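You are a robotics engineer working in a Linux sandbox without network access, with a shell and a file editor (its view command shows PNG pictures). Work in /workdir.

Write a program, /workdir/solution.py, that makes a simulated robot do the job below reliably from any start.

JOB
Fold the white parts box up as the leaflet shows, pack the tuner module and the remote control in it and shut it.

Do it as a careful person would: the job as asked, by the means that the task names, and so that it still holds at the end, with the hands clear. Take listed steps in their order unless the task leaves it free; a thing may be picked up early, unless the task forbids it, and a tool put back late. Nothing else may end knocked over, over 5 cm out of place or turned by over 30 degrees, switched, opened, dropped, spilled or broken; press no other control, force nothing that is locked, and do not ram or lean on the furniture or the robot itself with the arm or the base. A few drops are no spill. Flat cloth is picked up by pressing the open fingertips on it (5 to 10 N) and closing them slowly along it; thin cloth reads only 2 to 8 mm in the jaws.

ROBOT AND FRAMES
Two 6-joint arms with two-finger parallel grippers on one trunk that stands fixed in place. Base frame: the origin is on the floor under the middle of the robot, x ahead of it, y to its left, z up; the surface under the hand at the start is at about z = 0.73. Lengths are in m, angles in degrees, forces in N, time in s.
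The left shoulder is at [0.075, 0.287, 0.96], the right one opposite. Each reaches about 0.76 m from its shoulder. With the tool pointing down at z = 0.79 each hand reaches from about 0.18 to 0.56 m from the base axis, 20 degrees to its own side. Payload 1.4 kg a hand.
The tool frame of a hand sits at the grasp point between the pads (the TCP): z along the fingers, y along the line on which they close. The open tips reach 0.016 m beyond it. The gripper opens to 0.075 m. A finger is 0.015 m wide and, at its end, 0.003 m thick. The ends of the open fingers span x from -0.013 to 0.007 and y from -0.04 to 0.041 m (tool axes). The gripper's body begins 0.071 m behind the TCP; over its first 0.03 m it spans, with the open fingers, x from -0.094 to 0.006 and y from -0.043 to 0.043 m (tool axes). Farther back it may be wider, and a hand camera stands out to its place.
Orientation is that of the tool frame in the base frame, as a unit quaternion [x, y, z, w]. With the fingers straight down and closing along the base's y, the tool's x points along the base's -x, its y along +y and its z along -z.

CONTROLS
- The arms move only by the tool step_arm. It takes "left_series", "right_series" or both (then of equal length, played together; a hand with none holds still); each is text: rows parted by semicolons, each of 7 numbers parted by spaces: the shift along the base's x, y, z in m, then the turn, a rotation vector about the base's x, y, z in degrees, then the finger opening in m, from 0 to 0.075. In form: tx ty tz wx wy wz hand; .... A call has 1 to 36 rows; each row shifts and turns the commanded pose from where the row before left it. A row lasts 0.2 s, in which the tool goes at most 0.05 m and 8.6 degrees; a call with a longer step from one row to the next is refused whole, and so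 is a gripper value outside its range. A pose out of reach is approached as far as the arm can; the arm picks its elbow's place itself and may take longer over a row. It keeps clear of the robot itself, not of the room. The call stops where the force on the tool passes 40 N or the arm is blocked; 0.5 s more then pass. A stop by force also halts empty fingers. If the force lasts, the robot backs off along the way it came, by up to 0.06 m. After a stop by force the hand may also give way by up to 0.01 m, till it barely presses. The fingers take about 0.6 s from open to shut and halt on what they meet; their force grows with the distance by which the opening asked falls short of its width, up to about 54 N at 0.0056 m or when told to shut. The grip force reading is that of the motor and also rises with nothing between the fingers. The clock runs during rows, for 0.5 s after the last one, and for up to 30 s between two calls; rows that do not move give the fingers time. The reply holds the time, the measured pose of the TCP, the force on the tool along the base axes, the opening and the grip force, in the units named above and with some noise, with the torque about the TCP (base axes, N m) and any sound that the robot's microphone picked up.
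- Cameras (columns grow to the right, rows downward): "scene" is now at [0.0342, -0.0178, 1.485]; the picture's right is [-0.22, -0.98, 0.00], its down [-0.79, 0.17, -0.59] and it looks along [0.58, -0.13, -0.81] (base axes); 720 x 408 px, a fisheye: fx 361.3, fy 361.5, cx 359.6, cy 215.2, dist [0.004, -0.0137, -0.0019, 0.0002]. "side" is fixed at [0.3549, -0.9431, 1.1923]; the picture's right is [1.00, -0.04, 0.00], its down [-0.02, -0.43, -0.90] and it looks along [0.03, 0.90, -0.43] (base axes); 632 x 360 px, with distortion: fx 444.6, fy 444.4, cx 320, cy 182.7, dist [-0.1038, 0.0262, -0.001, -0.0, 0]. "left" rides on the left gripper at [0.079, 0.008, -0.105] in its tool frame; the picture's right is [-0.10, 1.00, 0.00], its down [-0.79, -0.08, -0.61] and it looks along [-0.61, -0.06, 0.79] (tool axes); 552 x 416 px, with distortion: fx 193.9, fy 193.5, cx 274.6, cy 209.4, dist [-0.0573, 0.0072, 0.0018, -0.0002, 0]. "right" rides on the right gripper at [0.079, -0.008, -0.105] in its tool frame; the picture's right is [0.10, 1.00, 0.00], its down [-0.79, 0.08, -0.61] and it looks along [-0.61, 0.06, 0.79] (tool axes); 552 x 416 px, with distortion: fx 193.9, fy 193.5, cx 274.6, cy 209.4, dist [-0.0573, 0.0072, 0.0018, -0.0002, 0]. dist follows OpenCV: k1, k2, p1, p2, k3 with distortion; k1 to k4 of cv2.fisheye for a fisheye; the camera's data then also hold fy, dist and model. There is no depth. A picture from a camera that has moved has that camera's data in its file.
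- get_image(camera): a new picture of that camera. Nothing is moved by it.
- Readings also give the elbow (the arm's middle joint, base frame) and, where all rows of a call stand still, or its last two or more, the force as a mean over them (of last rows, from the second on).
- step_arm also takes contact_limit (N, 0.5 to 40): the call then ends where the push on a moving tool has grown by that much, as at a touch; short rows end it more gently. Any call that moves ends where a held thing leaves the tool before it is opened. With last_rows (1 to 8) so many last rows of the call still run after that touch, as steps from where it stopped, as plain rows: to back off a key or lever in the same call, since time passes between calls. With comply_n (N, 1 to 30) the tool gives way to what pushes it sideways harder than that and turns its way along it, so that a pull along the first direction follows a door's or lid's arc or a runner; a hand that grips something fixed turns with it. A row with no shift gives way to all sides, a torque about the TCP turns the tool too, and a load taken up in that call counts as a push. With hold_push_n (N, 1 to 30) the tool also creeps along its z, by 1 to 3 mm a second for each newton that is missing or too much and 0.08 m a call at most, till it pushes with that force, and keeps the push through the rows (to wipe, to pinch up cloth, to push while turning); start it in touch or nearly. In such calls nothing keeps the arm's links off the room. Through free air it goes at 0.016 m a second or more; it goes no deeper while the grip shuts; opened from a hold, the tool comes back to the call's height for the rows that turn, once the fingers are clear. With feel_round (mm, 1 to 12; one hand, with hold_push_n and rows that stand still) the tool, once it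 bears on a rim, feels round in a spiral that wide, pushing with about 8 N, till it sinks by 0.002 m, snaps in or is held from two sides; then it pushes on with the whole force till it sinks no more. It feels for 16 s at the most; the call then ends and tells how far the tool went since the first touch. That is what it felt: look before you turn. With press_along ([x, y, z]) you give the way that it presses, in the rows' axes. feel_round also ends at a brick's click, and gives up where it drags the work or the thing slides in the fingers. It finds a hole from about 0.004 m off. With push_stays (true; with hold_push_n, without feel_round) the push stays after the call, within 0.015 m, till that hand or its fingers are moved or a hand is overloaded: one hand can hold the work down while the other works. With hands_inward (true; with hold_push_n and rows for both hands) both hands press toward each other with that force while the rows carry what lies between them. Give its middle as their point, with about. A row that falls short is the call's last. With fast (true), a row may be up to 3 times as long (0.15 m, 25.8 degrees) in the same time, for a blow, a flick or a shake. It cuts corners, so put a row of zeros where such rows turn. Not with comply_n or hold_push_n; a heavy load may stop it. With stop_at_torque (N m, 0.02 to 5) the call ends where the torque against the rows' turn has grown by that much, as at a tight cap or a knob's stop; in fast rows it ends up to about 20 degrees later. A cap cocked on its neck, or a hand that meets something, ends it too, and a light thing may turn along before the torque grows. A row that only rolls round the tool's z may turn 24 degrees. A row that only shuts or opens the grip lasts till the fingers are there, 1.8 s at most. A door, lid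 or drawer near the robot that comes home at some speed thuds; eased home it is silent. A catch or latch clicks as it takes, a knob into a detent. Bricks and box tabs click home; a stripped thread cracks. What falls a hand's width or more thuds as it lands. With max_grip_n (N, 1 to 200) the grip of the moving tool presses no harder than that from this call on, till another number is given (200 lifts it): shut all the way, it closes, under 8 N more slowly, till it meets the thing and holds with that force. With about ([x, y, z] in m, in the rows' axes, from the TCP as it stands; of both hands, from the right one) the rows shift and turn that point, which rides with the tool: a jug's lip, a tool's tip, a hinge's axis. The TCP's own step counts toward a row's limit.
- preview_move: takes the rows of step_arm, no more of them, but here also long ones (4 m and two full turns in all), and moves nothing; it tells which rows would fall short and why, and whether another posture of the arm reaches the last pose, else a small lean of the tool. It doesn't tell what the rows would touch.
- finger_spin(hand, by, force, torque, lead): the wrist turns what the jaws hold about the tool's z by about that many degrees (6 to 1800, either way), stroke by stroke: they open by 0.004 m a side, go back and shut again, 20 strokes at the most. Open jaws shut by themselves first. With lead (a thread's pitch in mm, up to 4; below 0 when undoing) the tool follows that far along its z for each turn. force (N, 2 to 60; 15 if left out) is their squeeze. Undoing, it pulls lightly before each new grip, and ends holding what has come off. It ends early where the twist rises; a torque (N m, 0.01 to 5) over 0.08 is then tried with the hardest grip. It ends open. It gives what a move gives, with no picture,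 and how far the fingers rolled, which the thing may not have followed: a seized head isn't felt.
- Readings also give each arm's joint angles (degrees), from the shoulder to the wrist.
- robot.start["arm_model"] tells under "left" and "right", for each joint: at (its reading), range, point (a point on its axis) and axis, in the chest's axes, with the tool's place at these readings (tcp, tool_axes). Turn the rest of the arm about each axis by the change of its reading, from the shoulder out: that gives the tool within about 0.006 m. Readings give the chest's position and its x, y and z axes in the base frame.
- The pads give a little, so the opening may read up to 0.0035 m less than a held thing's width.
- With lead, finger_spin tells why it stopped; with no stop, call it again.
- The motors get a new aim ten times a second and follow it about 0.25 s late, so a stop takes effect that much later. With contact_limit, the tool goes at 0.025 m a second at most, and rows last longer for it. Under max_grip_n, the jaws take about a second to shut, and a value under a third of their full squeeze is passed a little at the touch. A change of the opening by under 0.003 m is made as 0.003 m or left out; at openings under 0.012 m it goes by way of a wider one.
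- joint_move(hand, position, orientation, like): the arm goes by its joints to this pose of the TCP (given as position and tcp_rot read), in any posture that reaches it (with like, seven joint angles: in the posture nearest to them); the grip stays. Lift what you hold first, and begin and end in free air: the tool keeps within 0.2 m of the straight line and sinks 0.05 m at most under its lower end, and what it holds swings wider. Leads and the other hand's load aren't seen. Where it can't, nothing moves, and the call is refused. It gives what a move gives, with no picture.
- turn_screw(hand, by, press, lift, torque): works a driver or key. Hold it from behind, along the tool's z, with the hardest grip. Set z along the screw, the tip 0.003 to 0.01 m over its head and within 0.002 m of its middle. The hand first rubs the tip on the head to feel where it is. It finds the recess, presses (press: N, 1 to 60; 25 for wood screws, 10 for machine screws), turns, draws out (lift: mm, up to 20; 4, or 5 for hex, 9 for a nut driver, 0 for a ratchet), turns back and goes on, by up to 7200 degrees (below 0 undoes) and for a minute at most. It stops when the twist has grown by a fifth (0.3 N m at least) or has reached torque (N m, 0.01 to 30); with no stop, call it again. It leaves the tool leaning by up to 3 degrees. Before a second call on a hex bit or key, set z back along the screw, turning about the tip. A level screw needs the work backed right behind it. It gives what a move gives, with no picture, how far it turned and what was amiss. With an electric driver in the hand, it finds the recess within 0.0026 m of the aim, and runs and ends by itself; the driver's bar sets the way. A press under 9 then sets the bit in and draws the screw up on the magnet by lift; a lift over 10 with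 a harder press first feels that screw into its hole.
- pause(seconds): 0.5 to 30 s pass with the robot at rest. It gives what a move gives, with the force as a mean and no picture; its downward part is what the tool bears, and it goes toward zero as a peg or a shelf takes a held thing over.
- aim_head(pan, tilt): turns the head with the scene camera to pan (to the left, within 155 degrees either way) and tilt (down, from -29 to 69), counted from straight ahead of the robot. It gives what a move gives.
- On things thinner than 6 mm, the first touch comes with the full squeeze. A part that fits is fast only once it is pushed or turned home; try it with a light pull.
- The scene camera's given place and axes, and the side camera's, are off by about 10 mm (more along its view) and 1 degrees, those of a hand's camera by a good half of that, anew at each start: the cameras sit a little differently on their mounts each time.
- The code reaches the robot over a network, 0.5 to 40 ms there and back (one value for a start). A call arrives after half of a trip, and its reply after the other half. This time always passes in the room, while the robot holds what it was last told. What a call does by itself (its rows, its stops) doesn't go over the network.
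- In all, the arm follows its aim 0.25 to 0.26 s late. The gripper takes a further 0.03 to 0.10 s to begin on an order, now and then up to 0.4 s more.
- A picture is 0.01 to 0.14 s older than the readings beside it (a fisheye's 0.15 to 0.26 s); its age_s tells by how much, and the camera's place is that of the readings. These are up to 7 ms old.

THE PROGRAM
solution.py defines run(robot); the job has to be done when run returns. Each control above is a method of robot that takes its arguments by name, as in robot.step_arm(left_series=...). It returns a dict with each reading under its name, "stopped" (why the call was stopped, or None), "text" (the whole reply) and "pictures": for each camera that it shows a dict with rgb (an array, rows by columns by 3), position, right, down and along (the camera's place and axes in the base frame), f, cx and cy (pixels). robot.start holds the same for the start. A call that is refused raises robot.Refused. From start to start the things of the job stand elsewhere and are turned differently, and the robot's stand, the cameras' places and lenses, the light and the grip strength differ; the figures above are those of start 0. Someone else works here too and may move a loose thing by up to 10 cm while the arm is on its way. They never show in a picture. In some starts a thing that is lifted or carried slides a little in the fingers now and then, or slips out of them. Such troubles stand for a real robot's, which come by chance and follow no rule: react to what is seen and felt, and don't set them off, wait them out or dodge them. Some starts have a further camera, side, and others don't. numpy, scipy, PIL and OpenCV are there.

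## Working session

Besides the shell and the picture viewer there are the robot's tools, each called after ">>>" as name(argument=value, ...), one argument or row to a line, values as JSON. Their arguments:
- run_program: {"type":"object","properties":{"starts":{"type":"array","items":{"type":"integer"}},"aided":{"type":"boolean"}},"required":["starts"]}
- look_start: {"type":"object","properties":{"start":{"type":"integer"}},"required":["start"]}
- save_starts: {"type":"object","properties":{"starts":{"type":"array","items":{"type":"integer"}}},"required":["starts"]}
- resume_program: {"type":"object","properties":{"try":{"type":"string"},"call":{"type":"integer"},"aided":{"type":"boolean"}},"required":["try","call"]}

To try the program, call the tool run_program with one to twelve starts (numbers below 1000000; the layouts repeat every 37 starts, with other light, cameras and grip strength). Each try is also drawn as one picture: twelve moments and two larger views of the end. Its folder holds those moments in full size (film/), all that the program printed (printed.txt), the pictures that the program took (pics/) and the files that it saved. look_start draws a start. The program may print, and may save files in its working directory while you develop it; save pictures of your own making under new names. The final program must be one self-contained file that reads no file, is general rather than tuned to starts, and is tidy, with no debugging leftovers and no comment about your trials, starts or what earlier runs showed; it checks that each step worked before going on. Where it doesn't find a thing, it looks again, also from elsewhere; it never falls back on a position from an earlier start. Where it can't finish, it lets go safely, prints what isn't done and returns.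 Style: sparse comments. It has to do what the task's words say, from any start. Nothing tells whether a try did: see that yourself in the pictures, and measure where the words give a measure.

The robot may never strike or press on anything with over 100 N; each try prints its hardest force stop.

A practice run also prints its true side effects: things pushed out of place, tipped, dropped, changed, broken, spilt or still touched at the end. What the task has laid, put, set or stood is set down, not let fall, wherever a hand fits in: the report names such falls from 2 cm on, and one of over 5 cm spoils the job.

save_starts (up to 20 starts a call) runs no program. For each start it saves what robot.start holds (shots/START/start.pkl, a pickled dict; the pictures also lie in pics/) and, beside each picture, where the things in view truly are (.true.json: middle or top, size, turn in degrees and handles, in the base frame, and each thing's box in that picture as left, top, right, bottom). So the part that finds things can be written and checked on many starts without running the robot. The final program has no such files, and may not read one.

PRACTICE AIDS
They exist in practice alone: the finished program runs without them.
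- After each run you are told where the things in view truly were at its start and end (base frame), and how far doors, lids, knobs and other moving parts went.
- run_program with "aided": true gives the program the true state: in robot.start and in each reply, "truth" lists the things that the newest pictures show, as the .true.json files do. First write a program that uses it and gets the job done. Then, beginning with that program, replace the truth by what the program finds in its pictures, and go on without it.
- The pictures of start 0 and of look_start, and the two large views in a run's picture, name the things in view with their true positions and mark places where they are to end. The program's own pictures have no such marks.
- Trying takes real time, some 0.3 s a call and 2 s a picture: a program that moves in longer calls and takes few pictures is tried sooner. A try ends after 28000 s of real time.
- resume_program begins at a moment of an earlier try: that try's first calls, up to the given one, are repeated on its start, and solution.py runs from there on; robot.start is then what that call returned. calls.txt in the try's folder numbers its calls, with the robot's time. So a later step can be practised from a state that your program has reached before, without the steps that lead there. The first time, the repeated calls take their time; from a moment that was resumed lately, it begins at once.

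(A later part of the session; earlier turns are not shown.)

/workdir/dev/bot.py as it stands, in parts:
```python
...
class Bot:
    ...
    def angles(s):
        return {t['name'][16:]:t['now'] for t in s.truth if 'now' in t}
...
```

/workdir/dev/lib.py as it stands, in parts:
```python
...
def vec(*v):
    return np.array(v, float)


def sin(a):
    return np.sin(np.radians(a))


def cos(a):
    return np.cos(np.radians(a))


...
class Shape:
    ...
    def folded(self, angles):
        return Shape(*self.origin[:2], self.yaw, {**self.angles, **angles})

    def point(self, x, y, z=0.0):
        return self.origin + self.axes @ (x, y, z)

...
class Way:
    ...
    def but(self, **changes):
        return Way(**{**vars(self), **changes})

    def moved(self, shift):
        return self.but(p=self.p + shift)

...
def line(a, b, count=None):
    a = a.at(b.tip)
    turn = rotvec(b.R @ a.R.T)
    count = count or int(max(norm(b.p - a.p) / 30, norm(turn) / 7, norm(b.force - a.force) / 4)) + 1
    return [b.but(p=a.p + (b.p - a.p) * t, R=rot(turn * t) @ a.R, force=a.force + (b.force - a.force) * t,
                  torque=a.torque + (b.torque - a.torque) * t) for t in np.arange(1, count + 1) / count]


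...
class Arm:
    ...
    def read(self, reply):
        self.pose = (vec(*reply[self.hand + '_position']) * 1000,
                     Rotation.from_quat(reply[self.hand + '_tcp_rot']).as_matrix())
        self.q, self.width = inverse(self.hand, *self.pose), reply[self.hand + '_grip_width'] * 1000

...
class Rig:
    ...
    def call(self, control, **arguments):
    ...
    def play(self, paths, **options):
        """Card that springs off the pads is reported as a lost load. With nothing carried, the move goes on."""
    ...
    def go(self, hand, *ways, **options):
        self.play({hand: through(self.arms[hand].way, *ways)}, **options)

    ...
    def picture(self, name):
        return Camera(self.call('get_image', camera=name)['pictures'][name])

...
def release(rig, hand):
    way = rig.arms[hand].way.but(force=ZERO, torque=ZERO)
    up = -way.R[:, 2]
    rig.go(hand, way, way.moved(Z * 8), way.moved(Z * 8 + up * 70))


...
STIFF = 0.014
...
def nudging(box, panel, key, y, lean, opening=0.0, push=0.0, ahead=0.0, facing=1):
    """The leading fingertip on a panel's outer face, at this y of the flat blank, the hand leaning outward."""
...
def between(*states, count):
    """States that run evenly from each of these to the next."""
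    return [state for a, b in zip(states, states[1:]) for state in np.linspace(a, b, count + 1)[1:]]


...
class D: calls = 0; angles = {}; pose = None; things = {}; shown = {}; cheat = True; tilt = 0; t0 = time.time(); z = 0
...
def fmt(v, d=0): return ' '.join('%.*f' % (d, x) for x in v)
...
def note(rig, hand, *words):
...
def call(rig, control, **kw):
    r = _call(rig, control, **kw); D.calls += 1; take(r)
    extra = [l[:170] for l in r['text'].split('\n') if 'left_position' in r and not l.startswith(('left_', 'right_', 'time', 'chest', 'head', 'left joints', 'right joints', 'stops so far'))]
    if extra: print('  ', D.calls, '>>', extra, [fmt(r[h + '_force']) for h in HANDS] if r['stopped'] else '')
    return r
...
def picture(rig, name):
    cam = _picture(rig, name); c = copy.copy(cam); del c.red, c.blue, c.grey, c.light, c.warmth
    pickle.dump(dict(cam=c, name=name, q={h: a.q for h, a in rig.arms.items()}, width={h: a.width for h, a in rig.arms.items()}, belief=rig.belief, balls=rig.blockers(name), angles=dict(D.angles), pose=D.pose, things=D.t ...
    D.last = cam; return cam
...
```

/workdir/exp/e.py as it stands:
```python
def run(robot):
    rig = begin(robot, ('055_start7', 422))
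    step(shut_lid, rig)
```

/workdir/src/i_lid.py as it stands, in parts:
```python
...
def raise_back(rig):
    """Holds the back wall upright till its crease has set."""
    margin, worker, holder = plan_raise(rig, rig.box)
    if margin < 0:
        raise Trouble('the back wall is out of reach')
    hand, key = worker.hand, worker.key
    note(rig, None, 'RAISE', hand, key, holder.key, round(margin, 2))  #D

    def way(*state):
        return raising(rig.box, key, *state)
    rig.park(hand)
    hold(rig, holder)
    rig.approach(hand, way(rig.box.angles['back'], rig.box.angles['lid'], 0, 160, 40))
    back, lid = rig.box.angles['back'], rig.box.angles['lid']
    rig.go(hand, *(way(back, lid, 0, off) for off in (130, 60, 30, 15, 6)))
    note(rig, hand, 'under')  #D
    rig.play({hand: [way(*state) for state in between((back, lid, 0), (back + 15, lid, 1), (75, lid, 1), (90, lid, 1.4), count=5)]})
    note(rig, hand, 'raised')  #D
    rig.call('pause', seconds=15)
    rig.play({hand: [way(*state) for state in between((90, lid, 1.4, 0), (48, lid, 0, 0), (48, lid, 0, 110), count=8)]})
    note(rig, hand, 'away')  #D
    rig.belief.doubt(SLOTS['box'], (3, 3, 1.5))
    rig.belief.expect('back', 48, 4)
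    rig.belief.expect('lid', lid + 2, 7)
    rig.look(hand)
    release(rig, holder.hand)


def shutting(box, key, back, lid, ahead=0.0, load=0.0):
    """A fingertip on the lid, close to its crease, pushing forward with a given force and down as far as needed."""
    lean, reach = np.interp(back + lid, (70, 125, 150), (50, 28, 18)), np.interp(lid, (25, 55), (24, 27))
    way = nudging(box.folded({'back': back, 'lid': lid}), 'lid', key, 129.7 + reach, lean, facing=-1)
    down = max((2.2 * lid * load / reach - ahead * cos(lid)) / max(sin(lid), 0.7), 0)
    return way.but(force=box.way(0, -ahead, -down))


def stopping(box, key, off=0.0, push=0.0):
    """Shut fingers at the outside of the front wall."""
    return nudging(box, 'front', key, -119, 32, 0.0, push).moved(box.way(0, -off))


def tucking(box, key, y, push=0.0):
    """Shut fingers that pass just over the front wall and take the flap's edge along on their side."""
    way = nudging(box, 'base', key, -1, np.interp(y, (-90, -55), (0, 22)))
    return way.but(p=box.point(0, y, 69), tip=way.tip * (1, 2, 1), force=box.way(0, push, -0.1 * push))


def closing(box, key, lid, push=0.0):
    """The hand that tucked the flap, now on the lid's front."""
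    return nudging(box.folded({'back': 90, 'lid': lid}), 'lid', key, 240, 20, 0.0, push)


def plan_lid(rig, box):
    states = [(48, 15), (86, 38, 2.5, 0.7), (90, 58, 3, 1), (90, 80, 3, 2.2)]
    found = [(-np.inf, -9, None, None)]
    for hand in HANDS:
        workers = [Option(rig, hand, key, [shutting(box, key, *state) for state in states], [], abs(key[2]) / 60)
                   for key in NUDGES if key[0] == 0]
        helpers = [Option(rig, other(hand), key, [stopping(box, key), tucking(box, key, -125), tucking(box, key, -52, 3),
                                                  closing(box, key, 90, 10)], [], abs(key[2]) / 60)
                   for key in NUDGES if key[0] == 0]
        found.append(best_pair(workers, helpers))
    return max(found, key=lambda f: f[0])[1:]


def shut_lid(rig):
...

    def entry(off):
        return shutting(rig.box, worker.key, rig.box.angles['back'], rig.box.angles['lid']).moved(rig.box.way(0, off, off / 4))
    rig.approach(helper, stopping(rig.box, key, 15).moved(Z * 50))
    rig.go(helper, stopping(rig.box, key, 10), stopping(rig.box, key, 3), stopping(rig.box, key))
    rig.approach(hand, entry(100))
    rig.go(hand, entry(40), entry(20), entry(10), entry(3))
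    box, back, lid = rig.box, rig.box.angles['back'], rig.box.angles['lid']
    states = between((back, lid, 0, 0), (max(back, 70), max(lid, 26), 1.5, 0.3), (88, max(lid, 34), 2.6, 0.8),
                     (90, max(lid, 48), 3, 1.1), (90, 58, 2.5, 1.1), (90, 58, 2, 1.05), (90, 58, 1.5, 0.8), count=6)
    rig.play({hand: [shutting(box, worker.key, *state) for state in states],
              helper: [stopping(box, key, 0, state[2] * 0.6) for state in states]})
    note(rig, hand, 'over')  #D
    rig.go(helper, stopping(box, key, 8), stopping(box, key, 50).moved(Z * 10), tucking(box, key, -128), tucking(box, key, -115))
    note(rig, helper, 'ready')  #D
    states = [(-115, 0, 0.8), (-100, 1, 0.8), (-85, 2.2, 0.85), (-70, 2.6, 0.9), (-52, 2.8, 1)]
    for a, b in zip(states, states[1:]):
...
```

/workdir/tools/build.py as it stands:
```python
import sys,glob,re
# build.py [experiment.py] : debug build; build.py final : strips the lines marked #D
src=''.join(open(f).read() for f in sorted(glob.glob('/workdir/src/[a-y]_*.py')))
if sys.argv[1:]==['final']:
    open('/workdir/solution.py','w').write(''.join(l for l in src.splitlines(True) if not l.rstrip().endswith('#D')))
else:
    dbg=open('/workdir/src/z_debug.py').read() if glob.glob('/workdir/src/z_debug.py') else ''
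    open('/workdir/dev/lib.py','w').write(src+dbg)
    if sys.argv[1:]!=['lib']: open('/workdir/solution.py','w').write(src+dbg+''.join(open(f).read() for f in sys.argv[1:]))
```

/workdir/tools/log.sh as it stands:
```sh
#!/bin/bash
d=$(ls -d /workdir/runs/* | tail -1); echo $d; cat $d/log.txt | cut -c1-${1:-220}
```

>>> resume_program(
  try="055_start7",
  call=422,
  aided=true,
)

```text
start 7: the program ran to its end; ended at 946 s after 19 calls; force stops 0; side effects: parts box lid is still touched; parts box flap is still touched; picture: runs/057_start7/film.png
truly, at the start (base frame, m): white parts box middle [0.389, 0.016, 0.731], turned 176.0 degrees; tuner module middle [0.52, 0.301, 0.738], turned 4.0 degrees; white parts box inside top [0.389, 0.014, 0.733], turned 176.0 degrees; remote control middle [0.381, -0.438, 0.738], turned 114.0 degrees; white parts box right front ear middle [0.271, 0.122, 0.731], turned to -0.0 degrees (shut 90.0, open 0.0); white parts box front wall middle [0.396, 0.116, 0.731], turned to -0.0 degrees (shut 90.0, open 0.0); white parts box right side middle [0.263, 0.025, 0.731], turned to -0.0 degrees (shut 90.0, open 0.0); white parts box wall top middle [0.398, 0.149, 0.731], turned to -0.0 degrees (shut 90.0, open 0.0); white parts box inner wall middle [0.401, 0.181, 0.731], turned to -0.0 degrees (shut 90.0, open 0.0); white parts box right lid wing middle [0.261, -0.175, 0.731], turned to 0.0 degrees (shut 90.0, open 0.0); white parts box right back ear middle [0.257, -0.072, 0.731], turned to 0.0 degrees (shut 90.0, open 0.0); white parts box lid middle [0.375, -0.18, 0.731], turned to -0.0 degrees (shut 90.0, open 0.0); white parts box back wall middle [0.381, -0.085, 0.731], turned to -0.0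 degrees (shut 90.0, open 0.0); white parts box lid flap middle [0.368, -0.27, 0.731], turned to -0.0 degrees (shut 90.0, open 0.0); white parts box left front ear middle [0.521, 0.104, 0.731], turned to -0.0 degrees (shut 90.0, open 0.0); white parts box left side middle [0.514, 0.007, 0.731], turned to 0.0 degrees (shut 90.0, open 0.0)
truly, at the end (base frame, m): white parts box middle [0.389, 0.012, 0.731], turned 177.0 degrees; tuner module middle [0.387, 0.031, 0.741], turned 87.0 degrees; white parts box inside top [0.389, 0.01, 0.733], turned 177.0 degrees; remote control middle [0.388, -0.023, 0.741], turned 87.0 degrees; white parts box wall top middle [0.392, 0.08, 0.79], turned to 80.0 degrees (shut 90.0, open 0.0); white parts box lid middle [0.388, -0.005, 0.828], turned to 53.7 degrees (shut 90.0, open 0.0); white parts box lid flap middle [0.392, 0.072, 0.86], turned to 52.2 degrees (shut 90.0, open 0.0); white parts box front wall middle [0.393, 0.084, 0.761], turned to 89.6 degrees (shut 90.0, open 0.0); white parts box inner wall middle [0.392, 0.077, 0.762], turned to 99.2 degrees (shut 90.0, open 0.0); white parts box back wall middle [0.385, -0.059, 0.761], turned to 90.7 degrees (shut 90.0, open 0.0); white parts box left back ear middle [0.453, -0.055, 0.761], turned to 98.4 degrees (shut 90.0, open 0.0); white parts box right back ear middle [0.319, -0.048, 0.76], turned to 99.2 degrees (shut 90.0, open 0.0); white parts box left lid wing middle [0.477, 0.006, 0.813], turned to 100.5 degrees (shut 90.0, open 0.0); white parts box right lid wing middle [0.3, 0.015, 0.813], turned to 99.3 degrees (shut 90.0, open 0.0); white parts box left side middle [0.485, 0.007, 0.761], turned to 89.6 degrees (shut 90.0, open 0.0); white parts box right side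 middle [0.293, 0.017, 0.761], turned to 90.5 degrees (shut 90.0, open 0.0)
truly, parts that move: white parts box right front ear turns from 90 (shut) to 0 (open) degrees: -0 at the start, -0 to -0 on the way, -0 at the end; white parts box front wall turns from 90 (shut) to 0 (open) degrees: -0 at the start, -0 to 89.6 on the way, 89.6 at the end; white parts box right side turns from 90 (shut) to 0 (open) degrees: -0 at the start, -0 to 90.5 on the way, 90.5 at the end; white parts box wall top turns from 90 (shut) to 0 (open) degrees: -0 at the start, -0 to 80 on the way, 80 at the end; white parts box inner wall turns from 90 (shut) to 0 (open) degrees: -0 at the start, -0 to 99.2 on the way, 99.2 at the end; white parts box right lid wing turns from 90 (shut) to 0 (open) degrees: 0 at the start, 0 to 99.3 on the way, 99.3 at the end; white parts box right back ear turns from 90 (shut) to 0 (open) degrees: 0 at the start, 0 to 99.2 on the way, 99.2 at the end; white parts box lid turns from 90 (shut) to 0 (open) degrees: -0 at the start, -0 to 57.4 on the way, 53.7 at the end
```

```bash
cd /workdir; tools/log.sh 200 | sed 's/np.float64//g'
```

```text
/workdir/runs/057_start7
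422 LID right (0, 1, 0) (0, 1, 0) 1 |
   425 VISION left False 0.44 -1.8 -3.5 -0.1 {}
431 over | r tip -1 45 76 err -1 -4 1 F 0 -1 -5 g 0.0 HOLD 1.4 | lid 57 back 91
432 ready | l tip -0 -115 68 err -0 -0 -1 F 0 -0 0 g 0.0 HOLD 3.2 |
433 -100 1 1 | l tip -2 -104 68 err -2 -4 -1 F 1 1 0 g 0.0 HOLD 2.5 | flap 45
433  | r tip -2 45 77 err -2 -4 2 F -0 -0 -2 g 0.0 HOLD -0.5 |
434 -85 2 1 | l tip -2 -88 67 err -2 -3 -2 F 0 3 1 g 0.0 HOLD 6.6 | lid 51 flap 66
434  | r tip -1 47 79 err -1 -3 4 F -0 -3 -5 g 0.0 HOLD -2.0 |
435 -70 3 1 | l tip -2 -75 66 err -2 -5 -3 F 0 3 1 g 0.0 HOLD 8.7 | lid 49 flap 73
435  | r tip -1 47 80 err -1 -2 4 F 0 -5 -8 g 0.0 HOLD -1.8 |
436 -52 3 1 | l tip -1 -57 66 err -1 -5 -3 F 0 5 -2 g 0.0 | lid 45 flap 83
436  | r tip -1 48 80 err -1 -1 5 F 0 -5 -9 g 0.0 HOLD 0.2 |
438 66 4 2 | r tip -1 48 80 err -1 1 8 F 0 -6 -13 g 0.0 HOLD 1.6 |
438  | l tip -1 -57 66 err -1 -5 -3 F 0 5 -2 g 0.0 |
439 72 4 2 | r tip -1 49 79 err -1 2 9 F 0 -7 -18 g 0.0 HOLD 0.3 |
439  | l tip -2 -57 66 err -2 -5 -3 F 0 5 -2 g 0.0 |
440 78 4 2 | r tip -1 49 78 err -1 4 11 F 0 -7 -22 g 0.0 HOLD -0.8 |
440  | l tip -2 -57 66 err -2 -5 -3 F 0 5 -2 g 0.0 |
441 tucked | r tip -1 46 76 err -1 1 10 F 0 -5 -14 g 0.0 | lid 54 flap 52
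```

```bash
cd /workdir; python - <<'EOF'
s=open('src/i_lid.py').read()
i=s.index("def shutting"); j=s.index("def stopping")
s=s[:i]+'''def shutting(box, key, back, lid, ahead=0.0, torque=0.0):
    """A fingertip on the lid that pushes forward with a given force, and down as hard as this torque takes."""
    lean, reach = np.interp(back + lid, (70, 125, 150), (50, 28, 18)), np.interp(lid, (25, 55), (47, 50))
    way = nudging(box.folded({'back': back, 'lid': lid}), 'lid', key, 129.7 + reach, lean, facing=-1)
    return way.but(force=box.way(0, -ahead, -max((torque / reach - ahead * cos(lid)) / max(sin(lid), 0.7), 0)))


'''+s[j:]
i=s.index("def tucking"); j=s.index("def closing")
s=s[:i]+'''def tucking(box, key, lid, flap, load=0.0, off=0.0):
    """The side of a finger against the flap's edge, pushing it toward the lid's crease."""
    box = box.folded({'back': 90, 'lid': lid, 'flap': flap})
    way = nudging(box, 'flap', key, 312, np.interp(flap, (60, 108), (0, 17)))
    push = load * STIFF * 175 * (12 + 0.47 * flap) / (133 * 49.6 * sin(flap))
    return way.but(tip=vec(-4, way.tip[1] * 3.8, -2), force=(box.point(0, 71.5, 70) - way.p) * push).moved(box.way(0, -off))


'''+s[j:]
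s=s.replace("""[stopping(box, key), tucking(box, key, -125), tucking(box, key, -52, 3),
                                                  closing(box, key, 90, 10)], [], abs(key[2]) / 60)""",
"""[stopping(box, key), tucking(box, key, 58, 50, 0, 30),
                                                  tucking(box, key, 58, 110, 1), closing(box, key, 90, 10)], [], abs(key[2]) / 60)""")
s=s.replace("states = [(48, 15), (86, 38, 2.5, 0.7), (90, 58, 3, 1), (90, 80, 3, 2.2)]","states = [(48, 15), (88, 35, 2, 70), (90, 58, 3, 200), (90, 78, 4, 700)]")
i=s.index("    states = between((back, lid, 0, 0), (max(back, 70)"); j=s.index("    rig.call('pause', seconds=15)\n    release(rig, hand)")
s=s[:i]+'''    states = between((back, lid, 0, 0), (max(back, 70), max(lid, 27), 1, 45), (88, max(lid, 35), 1.8, 70),
                     (90, max(lid, 48), 2, 105), (90, 58, 1.8, 125), (90, 58, 0.8, 110), count=6)
    rig.play({hand: [shutting(box, worker.key, *state) for state in states],
              helper: [stopping(box, key, 0, state[2] * 0.5) for state in states]})
    note(rig, hand, 'over')  #D
    flap = box.angles['flap']
    rig.go(helper, stopping(box, key, 8), stopping(box, key, 55).moved(Z * 15), tucking(box, key, 58, flap, 0, 35),
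           tucking(box, key, 58, flap, 0, 15), tucking(box, key, 58, flap, 0, 5))
    note(rig, helper, 'ready')  #D
    states = [(58, flap, 0), (58, flap + 12, 0.7), (58, 85, 1), (57, 110, 1.15), (58, 110, 1.15)]
    for a, b in zip(states, states[1:]):
        rig.play({helper: [tucking(box, key, *state) for state in between(a, b, count=6)],
                  hand: [shutting(box, worker.key, 90, lid, 0.8 + 2 * load, 110 + 70 * load) for lid, _, load in between(a, b, count=6)]})
        note(rig, helper, fmt(b)); note(rig, hand, '')  #D
    rig.picture('scene')  #D
    for state in (64, 3.7, 350), (70, 4, 500), (76, 4, 650):
        rig.play({hand: line(rig.arms[hand].way, shutting(box, worker.key, 90, *state), 5)})
        note(rig, hand, fmt(state)); note(rig, helper, '')  #D
    free = tucking(box, key, 58, 110, 0, 20).moved(Z * 5)
    rig.play({helper: line(rig.arms[helper].way, free, 6), hand: line(rig.arms[hand].way, shutting(box, worker.key, 90, 80, 1.5, 220), 6)})
    note(rig, hand, 'tucked')  #D
    if D.angles['flap'] < 88: return  #D
    seen = box
    rig.go(helper, free.moved(seen.way(0, -10, 50)), closing(seen, key, 65), closing(seen, key, 74))
    states = between((78, 0.5), (88, 3), (90, 10), count=6)
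    rig.play({helper: [closing(seen, key, *state) for state in states],
              hand: [shutting(box, worker.key, 90, state[0], 2, 250) for state in states]})
    note(rig, helper, 'shut')  #D
'''+s[j:]
open('src/i_lid.py','w').write(s)
EOF
python tools/build.py exp/e.py
```

```text
(no output)
```

>>> resume_program(
  try="055_start7",
  call=422,
  aided=true,
)

```text
start 7: the program ran to its end; ended at 946 s after 19 calls; force stops 0; side effects: parts box lid is still touched; picture: runs/058_start7/film.png
truly, at the start (base frame, m): white parts box middle [0.389, 0.016, 0.731], turned 176.0 degrees; tuner module middle [0.52, 0.301, 0.738], turned 4.0 degrees; white parts box inside top [0.389, 0.014, 0.733], turned 176.0 degrees; remote control middle [0.381, -0.438, 0.738], turned 114.0 degrees; white parts box right front ear middle [0.271, 0.122, 0.731], turned to -0.0 degrees (shut 90.0, open 0.0); white parts box front wall middle [0.396, 0.116, 0.731], turned to -0.0 degrees (shut 90.0, open 0.0); white parts box right side middle [0.263, 0.025, 0.731], turned to -0.0 degrees (shut 90.0, open 0.0); white parts box wall top middle [0.398, 0.149, 0.731], turned to -0.0 degrees (shut 90.0, open 0.0); white parts box inner wall middle [0.401, 0.181, 0.731], turned to -0.0 degrees (shut 90.0, open 0.0); white parts box right lid wing middle [0.261, -0.175, 0.731], turned to 0.0 degrees (shut 90.0, open 0.0); white parts box right back ear middle [0.257, -0.072, 0.731], turned to 0.0 degrees (shut 90.0, open 0.0); white parts box lid middle [0.375, -0.18, 0.731], turned to -0.0 degrees (shut 90.0, open 0.0); white parts box back wall middle [0.381, -0.085, 0.731], turned to -0.0 degrees (shut 90.0, open 0.0); white parts box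 lid flap middle [0.368, -0.27, 0.731], turned to -0.0 degrees (shut 90.0, open 0.0); white parts box left front ear middle [0.521, 0.104, 0.731], turned to -0.0 degrees (shut 90.0, open 0.0); white parts box left side middle [0.514, 0.007, 0.731], turned to 0.0 degrees (shut 90.0, open 0.0)
truly, at the end (base frame, m): white parts box middle [0.389, 0.011, 0.731], turned 177.0 degrees; tuner module middle [0.387, 0.03, 0.741], turned 87.0 degrees; white parts box inside top [0.389, 0.01, 0.733], turned 177.0 degrees; remote control middle [0.388, -0.023, 0.741], turned 87.0 degrees; white parts box wall top middle [0.392, 0.08, 0.79], turned to 80.0 degrees (shut 90.0, open 0.0); white parts box lid middle [0.388, 0.005, 0.788], turned to 92.6 degrees (shut 90.0, open 0.0); white parts box inner wall middle [0.392, 0.076, 0.762], turned to 99.2 degrees (shut 90.0, open 0.0); white parts box front wall middle [0.393, 0.083, 0.761], turned to 89.6 degrees (shut 90.0, open 0.0); white parts box lid flap middle [0.392, 0.072, 0.761], turned to 87.5 degrees (shut 90.0, open 0.0); white parts box back wall middle [0.385, -0.061, 0.761], turned to 89.0 degrees (shut 90.0, open 0.0); white parts box right front ear middle [0.326, 0.083, 0.76], turned to 89.6 degrees (shut 90.0, open 0.0); white parts box left back ear middle [0.453, -0.056, 0.761], turned to 98.5 degrees (shut 90.0, open 0.0); white parts box right back ear middle [0.318, -0.048, 0.76], turned to 99.3 degrees (shut 90.0, open 0.0); white parts box left lid wing middle [0.476, 0.003, 0.766], turned to 100.5 degrees (shut 90.0, open 0.0); white parts box right lid wing middle [0.3, 0.013, 0.766], turned to 99.3 degrees (shut 90.0, open 0.0); white parts box left side middle [0.485, 0.006, 0.761], turned to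 89.7 degrees (shut 90.0, open 0.0)
truly, parts that move: white parts box right front ear turns from 90 (shut) to 0 (open) degrees: -0 at the start, -0 to 89.6 on the way, 89.6 at the end; white parts box front wall turns from 90 (shut) to 0 (open) degrees: -0 at the start, -0 to 89.6 on the way, 89.6 at the end; white parts box right side turns from 90 (shut) to 0 (open) degrees: -0 at the start, -0 to 90.5 on the way, 90.5 at the end; white parts box wall top turns from 90 (shut) to 0 (open) degrees: -0 at the start, -0 to 80 on the way, 80 at the end; white parts box inner wall turns from 90 (shut) to 0 (open) degrees: -0 at the start, -0 to 99.2 on the way, 99.2 at the end; white parts box right lid wing turns from 90 (shut) to 0 (open) degrees: 0 at the start, 0 to 99.3 on the way, 99.3 at the end; white parts box right back ear turns from 90 (shut) to 0 (open) degrees: 0 at the start, 0 to 99.3 on the way, 99.3 at the end; white parts box lid turns from 90 (shut) to 0 (open) degrees: -0 at the start, -0 to 92.6 on the way, 92.6 at the end
```

```bash
cd /workdir; tools/log.sh 200 | sed 's/np.float64//g'
```

```text
/workdir/runs/058_start7
422 LID right (0, 1, 0) (0, 1, 0) 1 |
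   425 VISION left False 0.45 -1.8 -3.5 -0.1 {}
   429 VISION right False 0.30 -0.9 -0.4 0.2 {}
431 over | r tip -0 30 86 err -0 -0 -1 F 0 -1 -2 g 0.0 HOLD 0.7 | lid 58 back 91
432 ready | l tip 0 -96 123 err 0 -0 0 F 0 -0 -0 g 0.0 HOLD 3.1 |
433 58 54 1 | l tip -0 -86 111 err -0 1 -2 F 0 2 -3 g 0.0 HOLD 0.8 | flap 52
433  | r tip -0 29 87 err -0 -1 -0 F 0 -2 -0 g 0.0 HOLD 2.6 |
434 58 85 1 | l tip -0 -72 91 err -0 -0 -1 F -0 2 1 g 0.0 HOLD 1.8 | flap 82
434  | r tip -0 29 87 err -0 -1 -1 F 0 -2 -1 g 0.0 HOLD 0.9 |
435 57 110 1 | l tip 0 -52 82 err 0 1 -2 F 0 4 -2 g 0.0 HOLD 2.3 | flap 107
435  | r tip -0 29 88 err -0 -1 -0 F -0 -3 -1 g 0.0 HOLD 2.0 |
436 58 110 1 | l tip 0 -51 82 err 0 2 -1 F 0 3 -0 g 0.0 HOLD 3.7 |
436  | r tip -0 29 87 err -0 -1 -1 F 0 -3 -3 g 0.0 HOLD 1.4 |
438 64 4 350 | r tip 0 28 86 err 0 1 3 F 0 -5 -9 g 0.0 HOLD 0.8 |
438  | l tip 0 -51 81 err 0 2 -1 F 0 3 -0 g 0.0 |
439 70 4 500 | r tip -0 25 76 err -0 -0 -2 F 0 -5 -12 g 0.0 HOLD 0.9 | lid 70 flap 113
439  | l tip -0 -52 80 err -0 1 -2 F 0 3 0 g 0.0 |
440 76 4 650 | r tip -0 25 70 err -0 2 -3 F 0 -5 -14 g 0.0 HOLD 0.0 | lid 79 back 88 flap 109
440  | l tip -0 -54 80 err -0 -1 -3 F 0 4 1 g 0.0 |
441 tucked | r tip 0 22 60 err 0 -0 -10 F 1 -1 -3 g 0.0 | lid 93 flap 88
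```

```bash
cd /workdir; ls; wc -l src/*.py; cat exp/e.py; cat src/i_lid.py
```

```text
dev
exp
pics
runs
shots
solution.py
src
start0
tools
view
  159 src/a_arm.py
  120 src/b_box.py
  288 src/c_see.py
  221 src/d_rig.py
   95 src/e_plan.py
  196 src/f_fold.py
  181 src/g_walls.py
   50 src/h_pack.py
  203 src/i_lid.py
   94 src/z_debug.py
 1607 total
def run(robot):
    rig = begin(robot, ('055_start7', 422))
    step(shut_lid, rig)


# ---------------------------------------------------------------- the lid

FLOOR = [(x, y, CARD) for y in (10, -10, 30) for x in (0, -35, 35)]


def back_push(angle):
    """The force at the back wall's top that holds it at this angle."""
    return STIFF * 193 * (12 + 0.47 * angle) / 58


def lifting(box, key, back, lid, opening=0.0, off=0.0, load=0.0):
    """A wing between the fingers."""
    (wing, slant, side, _), box = key, box.folded({'back': back, 'lid': lid})
    k, wall, s = NAMES.index(wing), NAMES.index('back'), corner(wing)[0]
    z = box.R[k] @ (-s * cos(slant), -sin(slant), 0)
    x = box.R[k] @ (-s * sin(slant), cos(slant), 0) * side
    spot, force = box.on(k, vec(s * 117, 215 - slant / 2, CARD / 2)) - z * off, box.R[wall, :, 2] * load * back_push(back)
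    torque = np.cross(box.on(wall, vec(s * 92, 129.7, 0)) - spot, force)
    return Way(spot, np.c_[x, np.cross(z, x), z], TIP, opening, force, torque)


def plan_lift(rig, box):
    workers, card = [], box.standing(family('back'))
    for hand, *key in itertools.product(HANDS, ('right wing', 'left wing'), (15, 35, 50), (1, -1), (78, 68, 58)):
        top = key[3]
        states = [(0, 0, 30, 50), (10, top - 10), (top + 5, -5, 0, 0, 1), (36, top - 36, 30, 70)]
        option = Option(rig, hand, key, [lifting(box, key, *state) for state in states], card, (78 - top) / 30)
        option.limit(Option(rig, hand, key, [lifting(box, key, 0, 0, 30)], box.standing([key[0]])).margin)
        workers.append(option)
    return with_holder(rig, workers, FLOOR, box.folded({'back': 83}).standing())


def lift_lid(rig):
    """Works both creases of the lid by one wing, till a finger can get under it."""
    margin, worker, holder = plan_lift(rig, rig.box)
    if margin < 0:
        raise Trouble('the lid is out of reach')
    hand, key, top = worker.hand, worker.key, worker.key[3]
    note(rig, None, 'LIFT', hand, key, holder.key, round(margin, 2))  #D

    def way(*state):
        return lifting(rig.box, key, *state)
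    rig.park(hand)
    hold(rig, holder)
    rig.approach(hand, way(rig.box.angles['back'], rig.box.angles['lid'], 30, 70))
    first = rig.box.angles['back'], rig.box.angles['lid'], 0, 0, 0
    bent, upright, last = (10, top - 10, 0, 0, 0), (top + 5, -5, 0, 0, 1), (36, top - 36, 0, 0, 0)
    rig.go(hand, way(*first[:2], 30, 35), way(*first[:2], 30))
    rig.play({hand: [way(*first)] * 3 + [way(*state) for state in between(first, bent, count=10)] + [way(*bent)] * 15})
    note(rig, hand, 'bent')  #D
    rig.play({hand: [way(*state) for state in between(bent, upright, count=12)]})
    note(rig, hand, 'upright')  #D
    rig.call('pause', seconds=5)
    free = way(*last[:2], 30)
    rig.play({hand: [way(*state) for state in between(upright, last, count=8)] + [free] * 3 + line(free, way(*last[:2], 30, 70), 4)})
    note(rig, hand, 'let go')  #D
    rig.belief.doubt(SLOTS['box'], (3, 3, 1.5))
    rig.belief.expect('back', top * 0.52, 5)
    rig.belief.expect('lid', top * 0.25, 7)
    rig.look(hand)
    rig.park(hand)
    release(rig, holder.hand)


def raising(box, key, back, lid, load=0.0, off=0.0, most=70):
    """Shut fingers behind the back wall's top, the hand low enough to stay under the lid."""
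    lean = np.clip(120 - back - lid, 40, most)
    way = nudging(box.folded({'back': back, 'lid': lid}), 'back', key, 126, lean, 0.0, load * back_push(back), facing=-1)
    return way.moved(box.way(0, off, off / 4 + (70 - most) * 3))


def plan_raise(rig, box):
    states = [(20, 15, 0, 160, 40), (20, 15, 0, 130), (20, 15), (60, 15, 1), (90, 15, 1.4)]
    workers = [Option(rig, hand, key, [raising(box, key, *state) for state in states], [], abs(key[0]) / 100 + abs(key[2]) / 60)
               for hand in HANDS for key in NUDGES]
    return with_holder(rig, workers, FLOOR, box.folded({'back': 90, 'lid': 22}).standing())


def raise_back(rig):
    """Holds the back wall upright till its crease has set."""
    margin, worker, holder = plan_raise(rig, rig.box)
    if margin < 0:
        raise Trouble('the back wall is out of reach')
    hand, key = worker.hand, worker.key
    note(rig, None, 'RAISE', hand, key, holder.key, round(margin, 2))  #D

    def way(*state):
        return raising(rig.box, key, *state)
    rig.park(hand)
    hold(rig, holder)
    rig.approach(hand, way(rig.box.angles['back'], rig.box.angles['lid'], 0, 160, 40))
    back, lid = rig.box.angles['back'], rig.box.angles['lid']
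    rig.go(hand, *(way(back, lid, 0, off) for off in (130, 60, 30, 15, 6)))
    note(rig, hand, 'under')  #D
    rig.play({hand: [way(*state) for state in between((back, lid, 0), (back + 15, lid, 1), (75, lid, 1), (90, lid, 1.4), count=5)]})
    note(rig, hand, 'raised')  #D
    rig.call('pause', seconds=15)
    rig.play({hand: [way(*state) for state in between((90, lid, 1.4, 0), (48, lid, 0, 0), (48, lid, 0, 110), count=8)]})
    note(rig, hand, 'away')  #D
    rig.belief.doubt(SLOTS['box'], (3, 3, 1.5))
    rig.belief.expect('back', 48, 4)
    rig.belief.expect('lid', lid + 2, 7)
    rig.look(hand)
    release(rig, holder.hand)


def shutting(box, key, back, lid, ahead=0.0, torque=0.0):
    """A fingertip on the lid that pushes forward with a given force, and down as hard as this torque takes."""
    lean, reach = np.interp(back + lid, (70, 125, 150), (50, 28, 18)), np.interp(lid, (25, 55), (47, 50))
    way = nudging(box.folded({'back': back, 'lid': lid}), 'lid', key, 129.7 + reach, lean, facing=-1)
    return way.but(force=box.way(0, -ahead, -max((torque / reach - ahead * cos(lid)) / max(sin(lid), 0.7), 0)))


def stopping(box, key, off=0.0, push=0.0):
    """Shut fingers at the outside of the front wall."""
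    return nudging(box, 'front', key, -119, 32, 0.0, push).moved(box.way(0, -off))


def tucking(box, key, lid, flap, load=0.0, off=0.0):
    """The side of a finger against the flap's edge, pushing it toward the lid's crease."""
    box = box.folded({'back': 90, 'lid': lid, 'flap': flap})
    way = nudging(box, 'flap', key, 312, np.interp(flap, (60, 108), (0, 17)))
    push = load * STIFF * 175 * (12 + 0.47 * flap) / (133 * 49.6 * sin(flap))
    return way.but(tip=vec(-4, way.tip[1] * 3.8, -2), force=(box.point(0, 71.5, 70) - way.p) * push).moved(box.way(0, -off))


def closing(box, key, lid, push=0.0):
    """The hand that tucked the flap, now on the lid's front."""
    return nudging(box.folded({'back': 90, 'lid': lid}), 'lid', key, 240, 20, 0.0, push)


def plan_lid(rig, box):
    states = [(48, 15), (88, 35, 2, 70), (90, 58, 3, 200), (90, 78, 4, 700)]
    found = [(-np.inf, -9, None, None)]
    for hand in HANDS:
        workers = [Option(rig, hand, key, [shutting(box, key, *state) for state in states], [], abs(key[2]) / 60)
                   for key in NUDGES if key[0] == 0]
        helpers = [Option(rig, other(hand), key, [stopping(box, key), tucking(box, key, 58, 50, 0, 30),
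                                                  tucking(box, key, 58, 110, 1), closing(box, key, 90, 10)], [], abs(key[2]) / 60)
                   for key in NUDGES if key[0] == 0]
        found.append(best_pair(workers, helpers))
    return max(found, key=lambda f: f[0])[1:]


def shut_lid(rig):
    """One hand brings the lid over, close to its crease, so that the back wall is up before the wings come down.
    The other keeps the box from sliding, and then tucks in the flap, whose spring is what holds the lid shut."""
    margin, worker, second = plan_lid(rig, rig.box)
    if margin < 0:
        raise Trouble('the lid is out of reach')
    hand, helper, key = worker.hand, second.hand, second.key
    note(rig, None, 'LID', hand, worker.key, key, round(margin, 2))  #D

    def entry(off):
        return shutting(rig.box, worker.key, rig.box.angles['back'], rig.box.angles['lid']).moved(rig.box.way(0, off, off / 4))
    rig.approach(helper, stopping(rig.box, key, 15).moved(Z * 50))
    rig.go(helper, stopping(rig.box, key, 10), stopping(rig.box, key, 3), stopping(rig.box, key))
    rig.approach(hand, entry(100))
    rig.go(hand, entry(40), entry(20), entry(10), entry(3))
    box, back, lid = rig.box, rig.box.angles['back'], rig.box.angles['lid']
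    states = between((back, lid, 0, 0), (max(back, 70), max(lid, 27), 1, 45), (88, max(lid, 35), 1.8, 70),
                     (90, max(lid, 48), 2, 105), (90, 58, 1.8, 125), (90, 58, 0.8, 110), count=6)
    rig.play({hand: [shutting(box, worker.key, *state) for state in states],
              helper: [stopping(box, key, 0, state[2] * 0.5) for state in states]})
    note(rig, hand, 'over')  #D
    flap = box.angles['flap']
    rig.go(helper, stopping(box, key, 8), stopping(box, key, 55).moved(Z * 15), tucking(box, key, 58, flap, 0, 35),
           tucking(box, key, 58, flap, 0, 15), tucking(box, key, 58, flap, 0, 5))
    note(rig, helper, 'ready')  #D
    states = [(58, flap, 0), (58, flap + 12, 0.7), (58, 85, 1), (57, 110, 1.15), (58, 110, 1.15)]
    for a, b in zip(states, states[1:]):
        rig.play({helper: [tucking(box, key, *state) for state in between(a, b, count=6)],
                  hand: [shutting(box, worker.key, 90, lid, 0.8 + 2 * load, 110 + 70 * load) for lid, _, load in between(a, b, count=6)]})
        note(rig, helper, fmt(b)); note(rig, hand, '')  #D
    rig.picture('scene')  #D
    for state in (64, 3.7, 350), (70, 4, 500), (76, 4, 650):
        rig.play({hand: line(rig.arms[hand].way, shutting(box, worker.key, 90, *state), 5)})
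        note(rig, hand, fmt(state)); note(rig, helper, '')  #D
    free = tucking(box, key, 58, 110, 0, 20).moved(Z * 5)
    rig.play({helper: line(rig.arms[helper].way, free, 6), hand: line(rig.arms[hand].way, shutting(box, worker.key, 90, 80, 1.5, 220), 6)})
    note(rig, hand, 'tucked')  #D
    if D.angles['flap'] < 88: return  #D
    seen = box
    rig.go(helper, free.moved(seen.way(0, -10, 50)), closing(seen, key, 65), closing(seen, key, 74))
    states = between((78, 0.5), (88, 3), (90, 10), count=6)
    rig.play({helper: [closing(seen, key, *state) for state in states],
              hand: [shutting(box, worker.key, 90, state[0], 2, 250) for state in states]})
    note(rig, helper, 'shut')  #D
    rig.call('pause', seconds=15)
    release(rig, hand)
    note(rig, helper, 'one off')  #D
    rig.go(helper, closing(seen, key, 90, 2), closing(seen, key, 90), closing(seen, key, 88), closing(seen, key, 86))
    note(rig, helper, 'eased')  #D
    release(rig, helper)
    note(rig, helper, 'both off')  #D
    rig.belief.expect('lid', 89, 3)
    rig.belief.expect('flap', 90, 1)
    rig.park()
    rig.call('pause', seconds=20)  #D
    rig.picture('scene')  #D
    note(rig, None, 'end', {n: D.angles[n] for n in ('back', 'lid', 'flap')})  #D
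```

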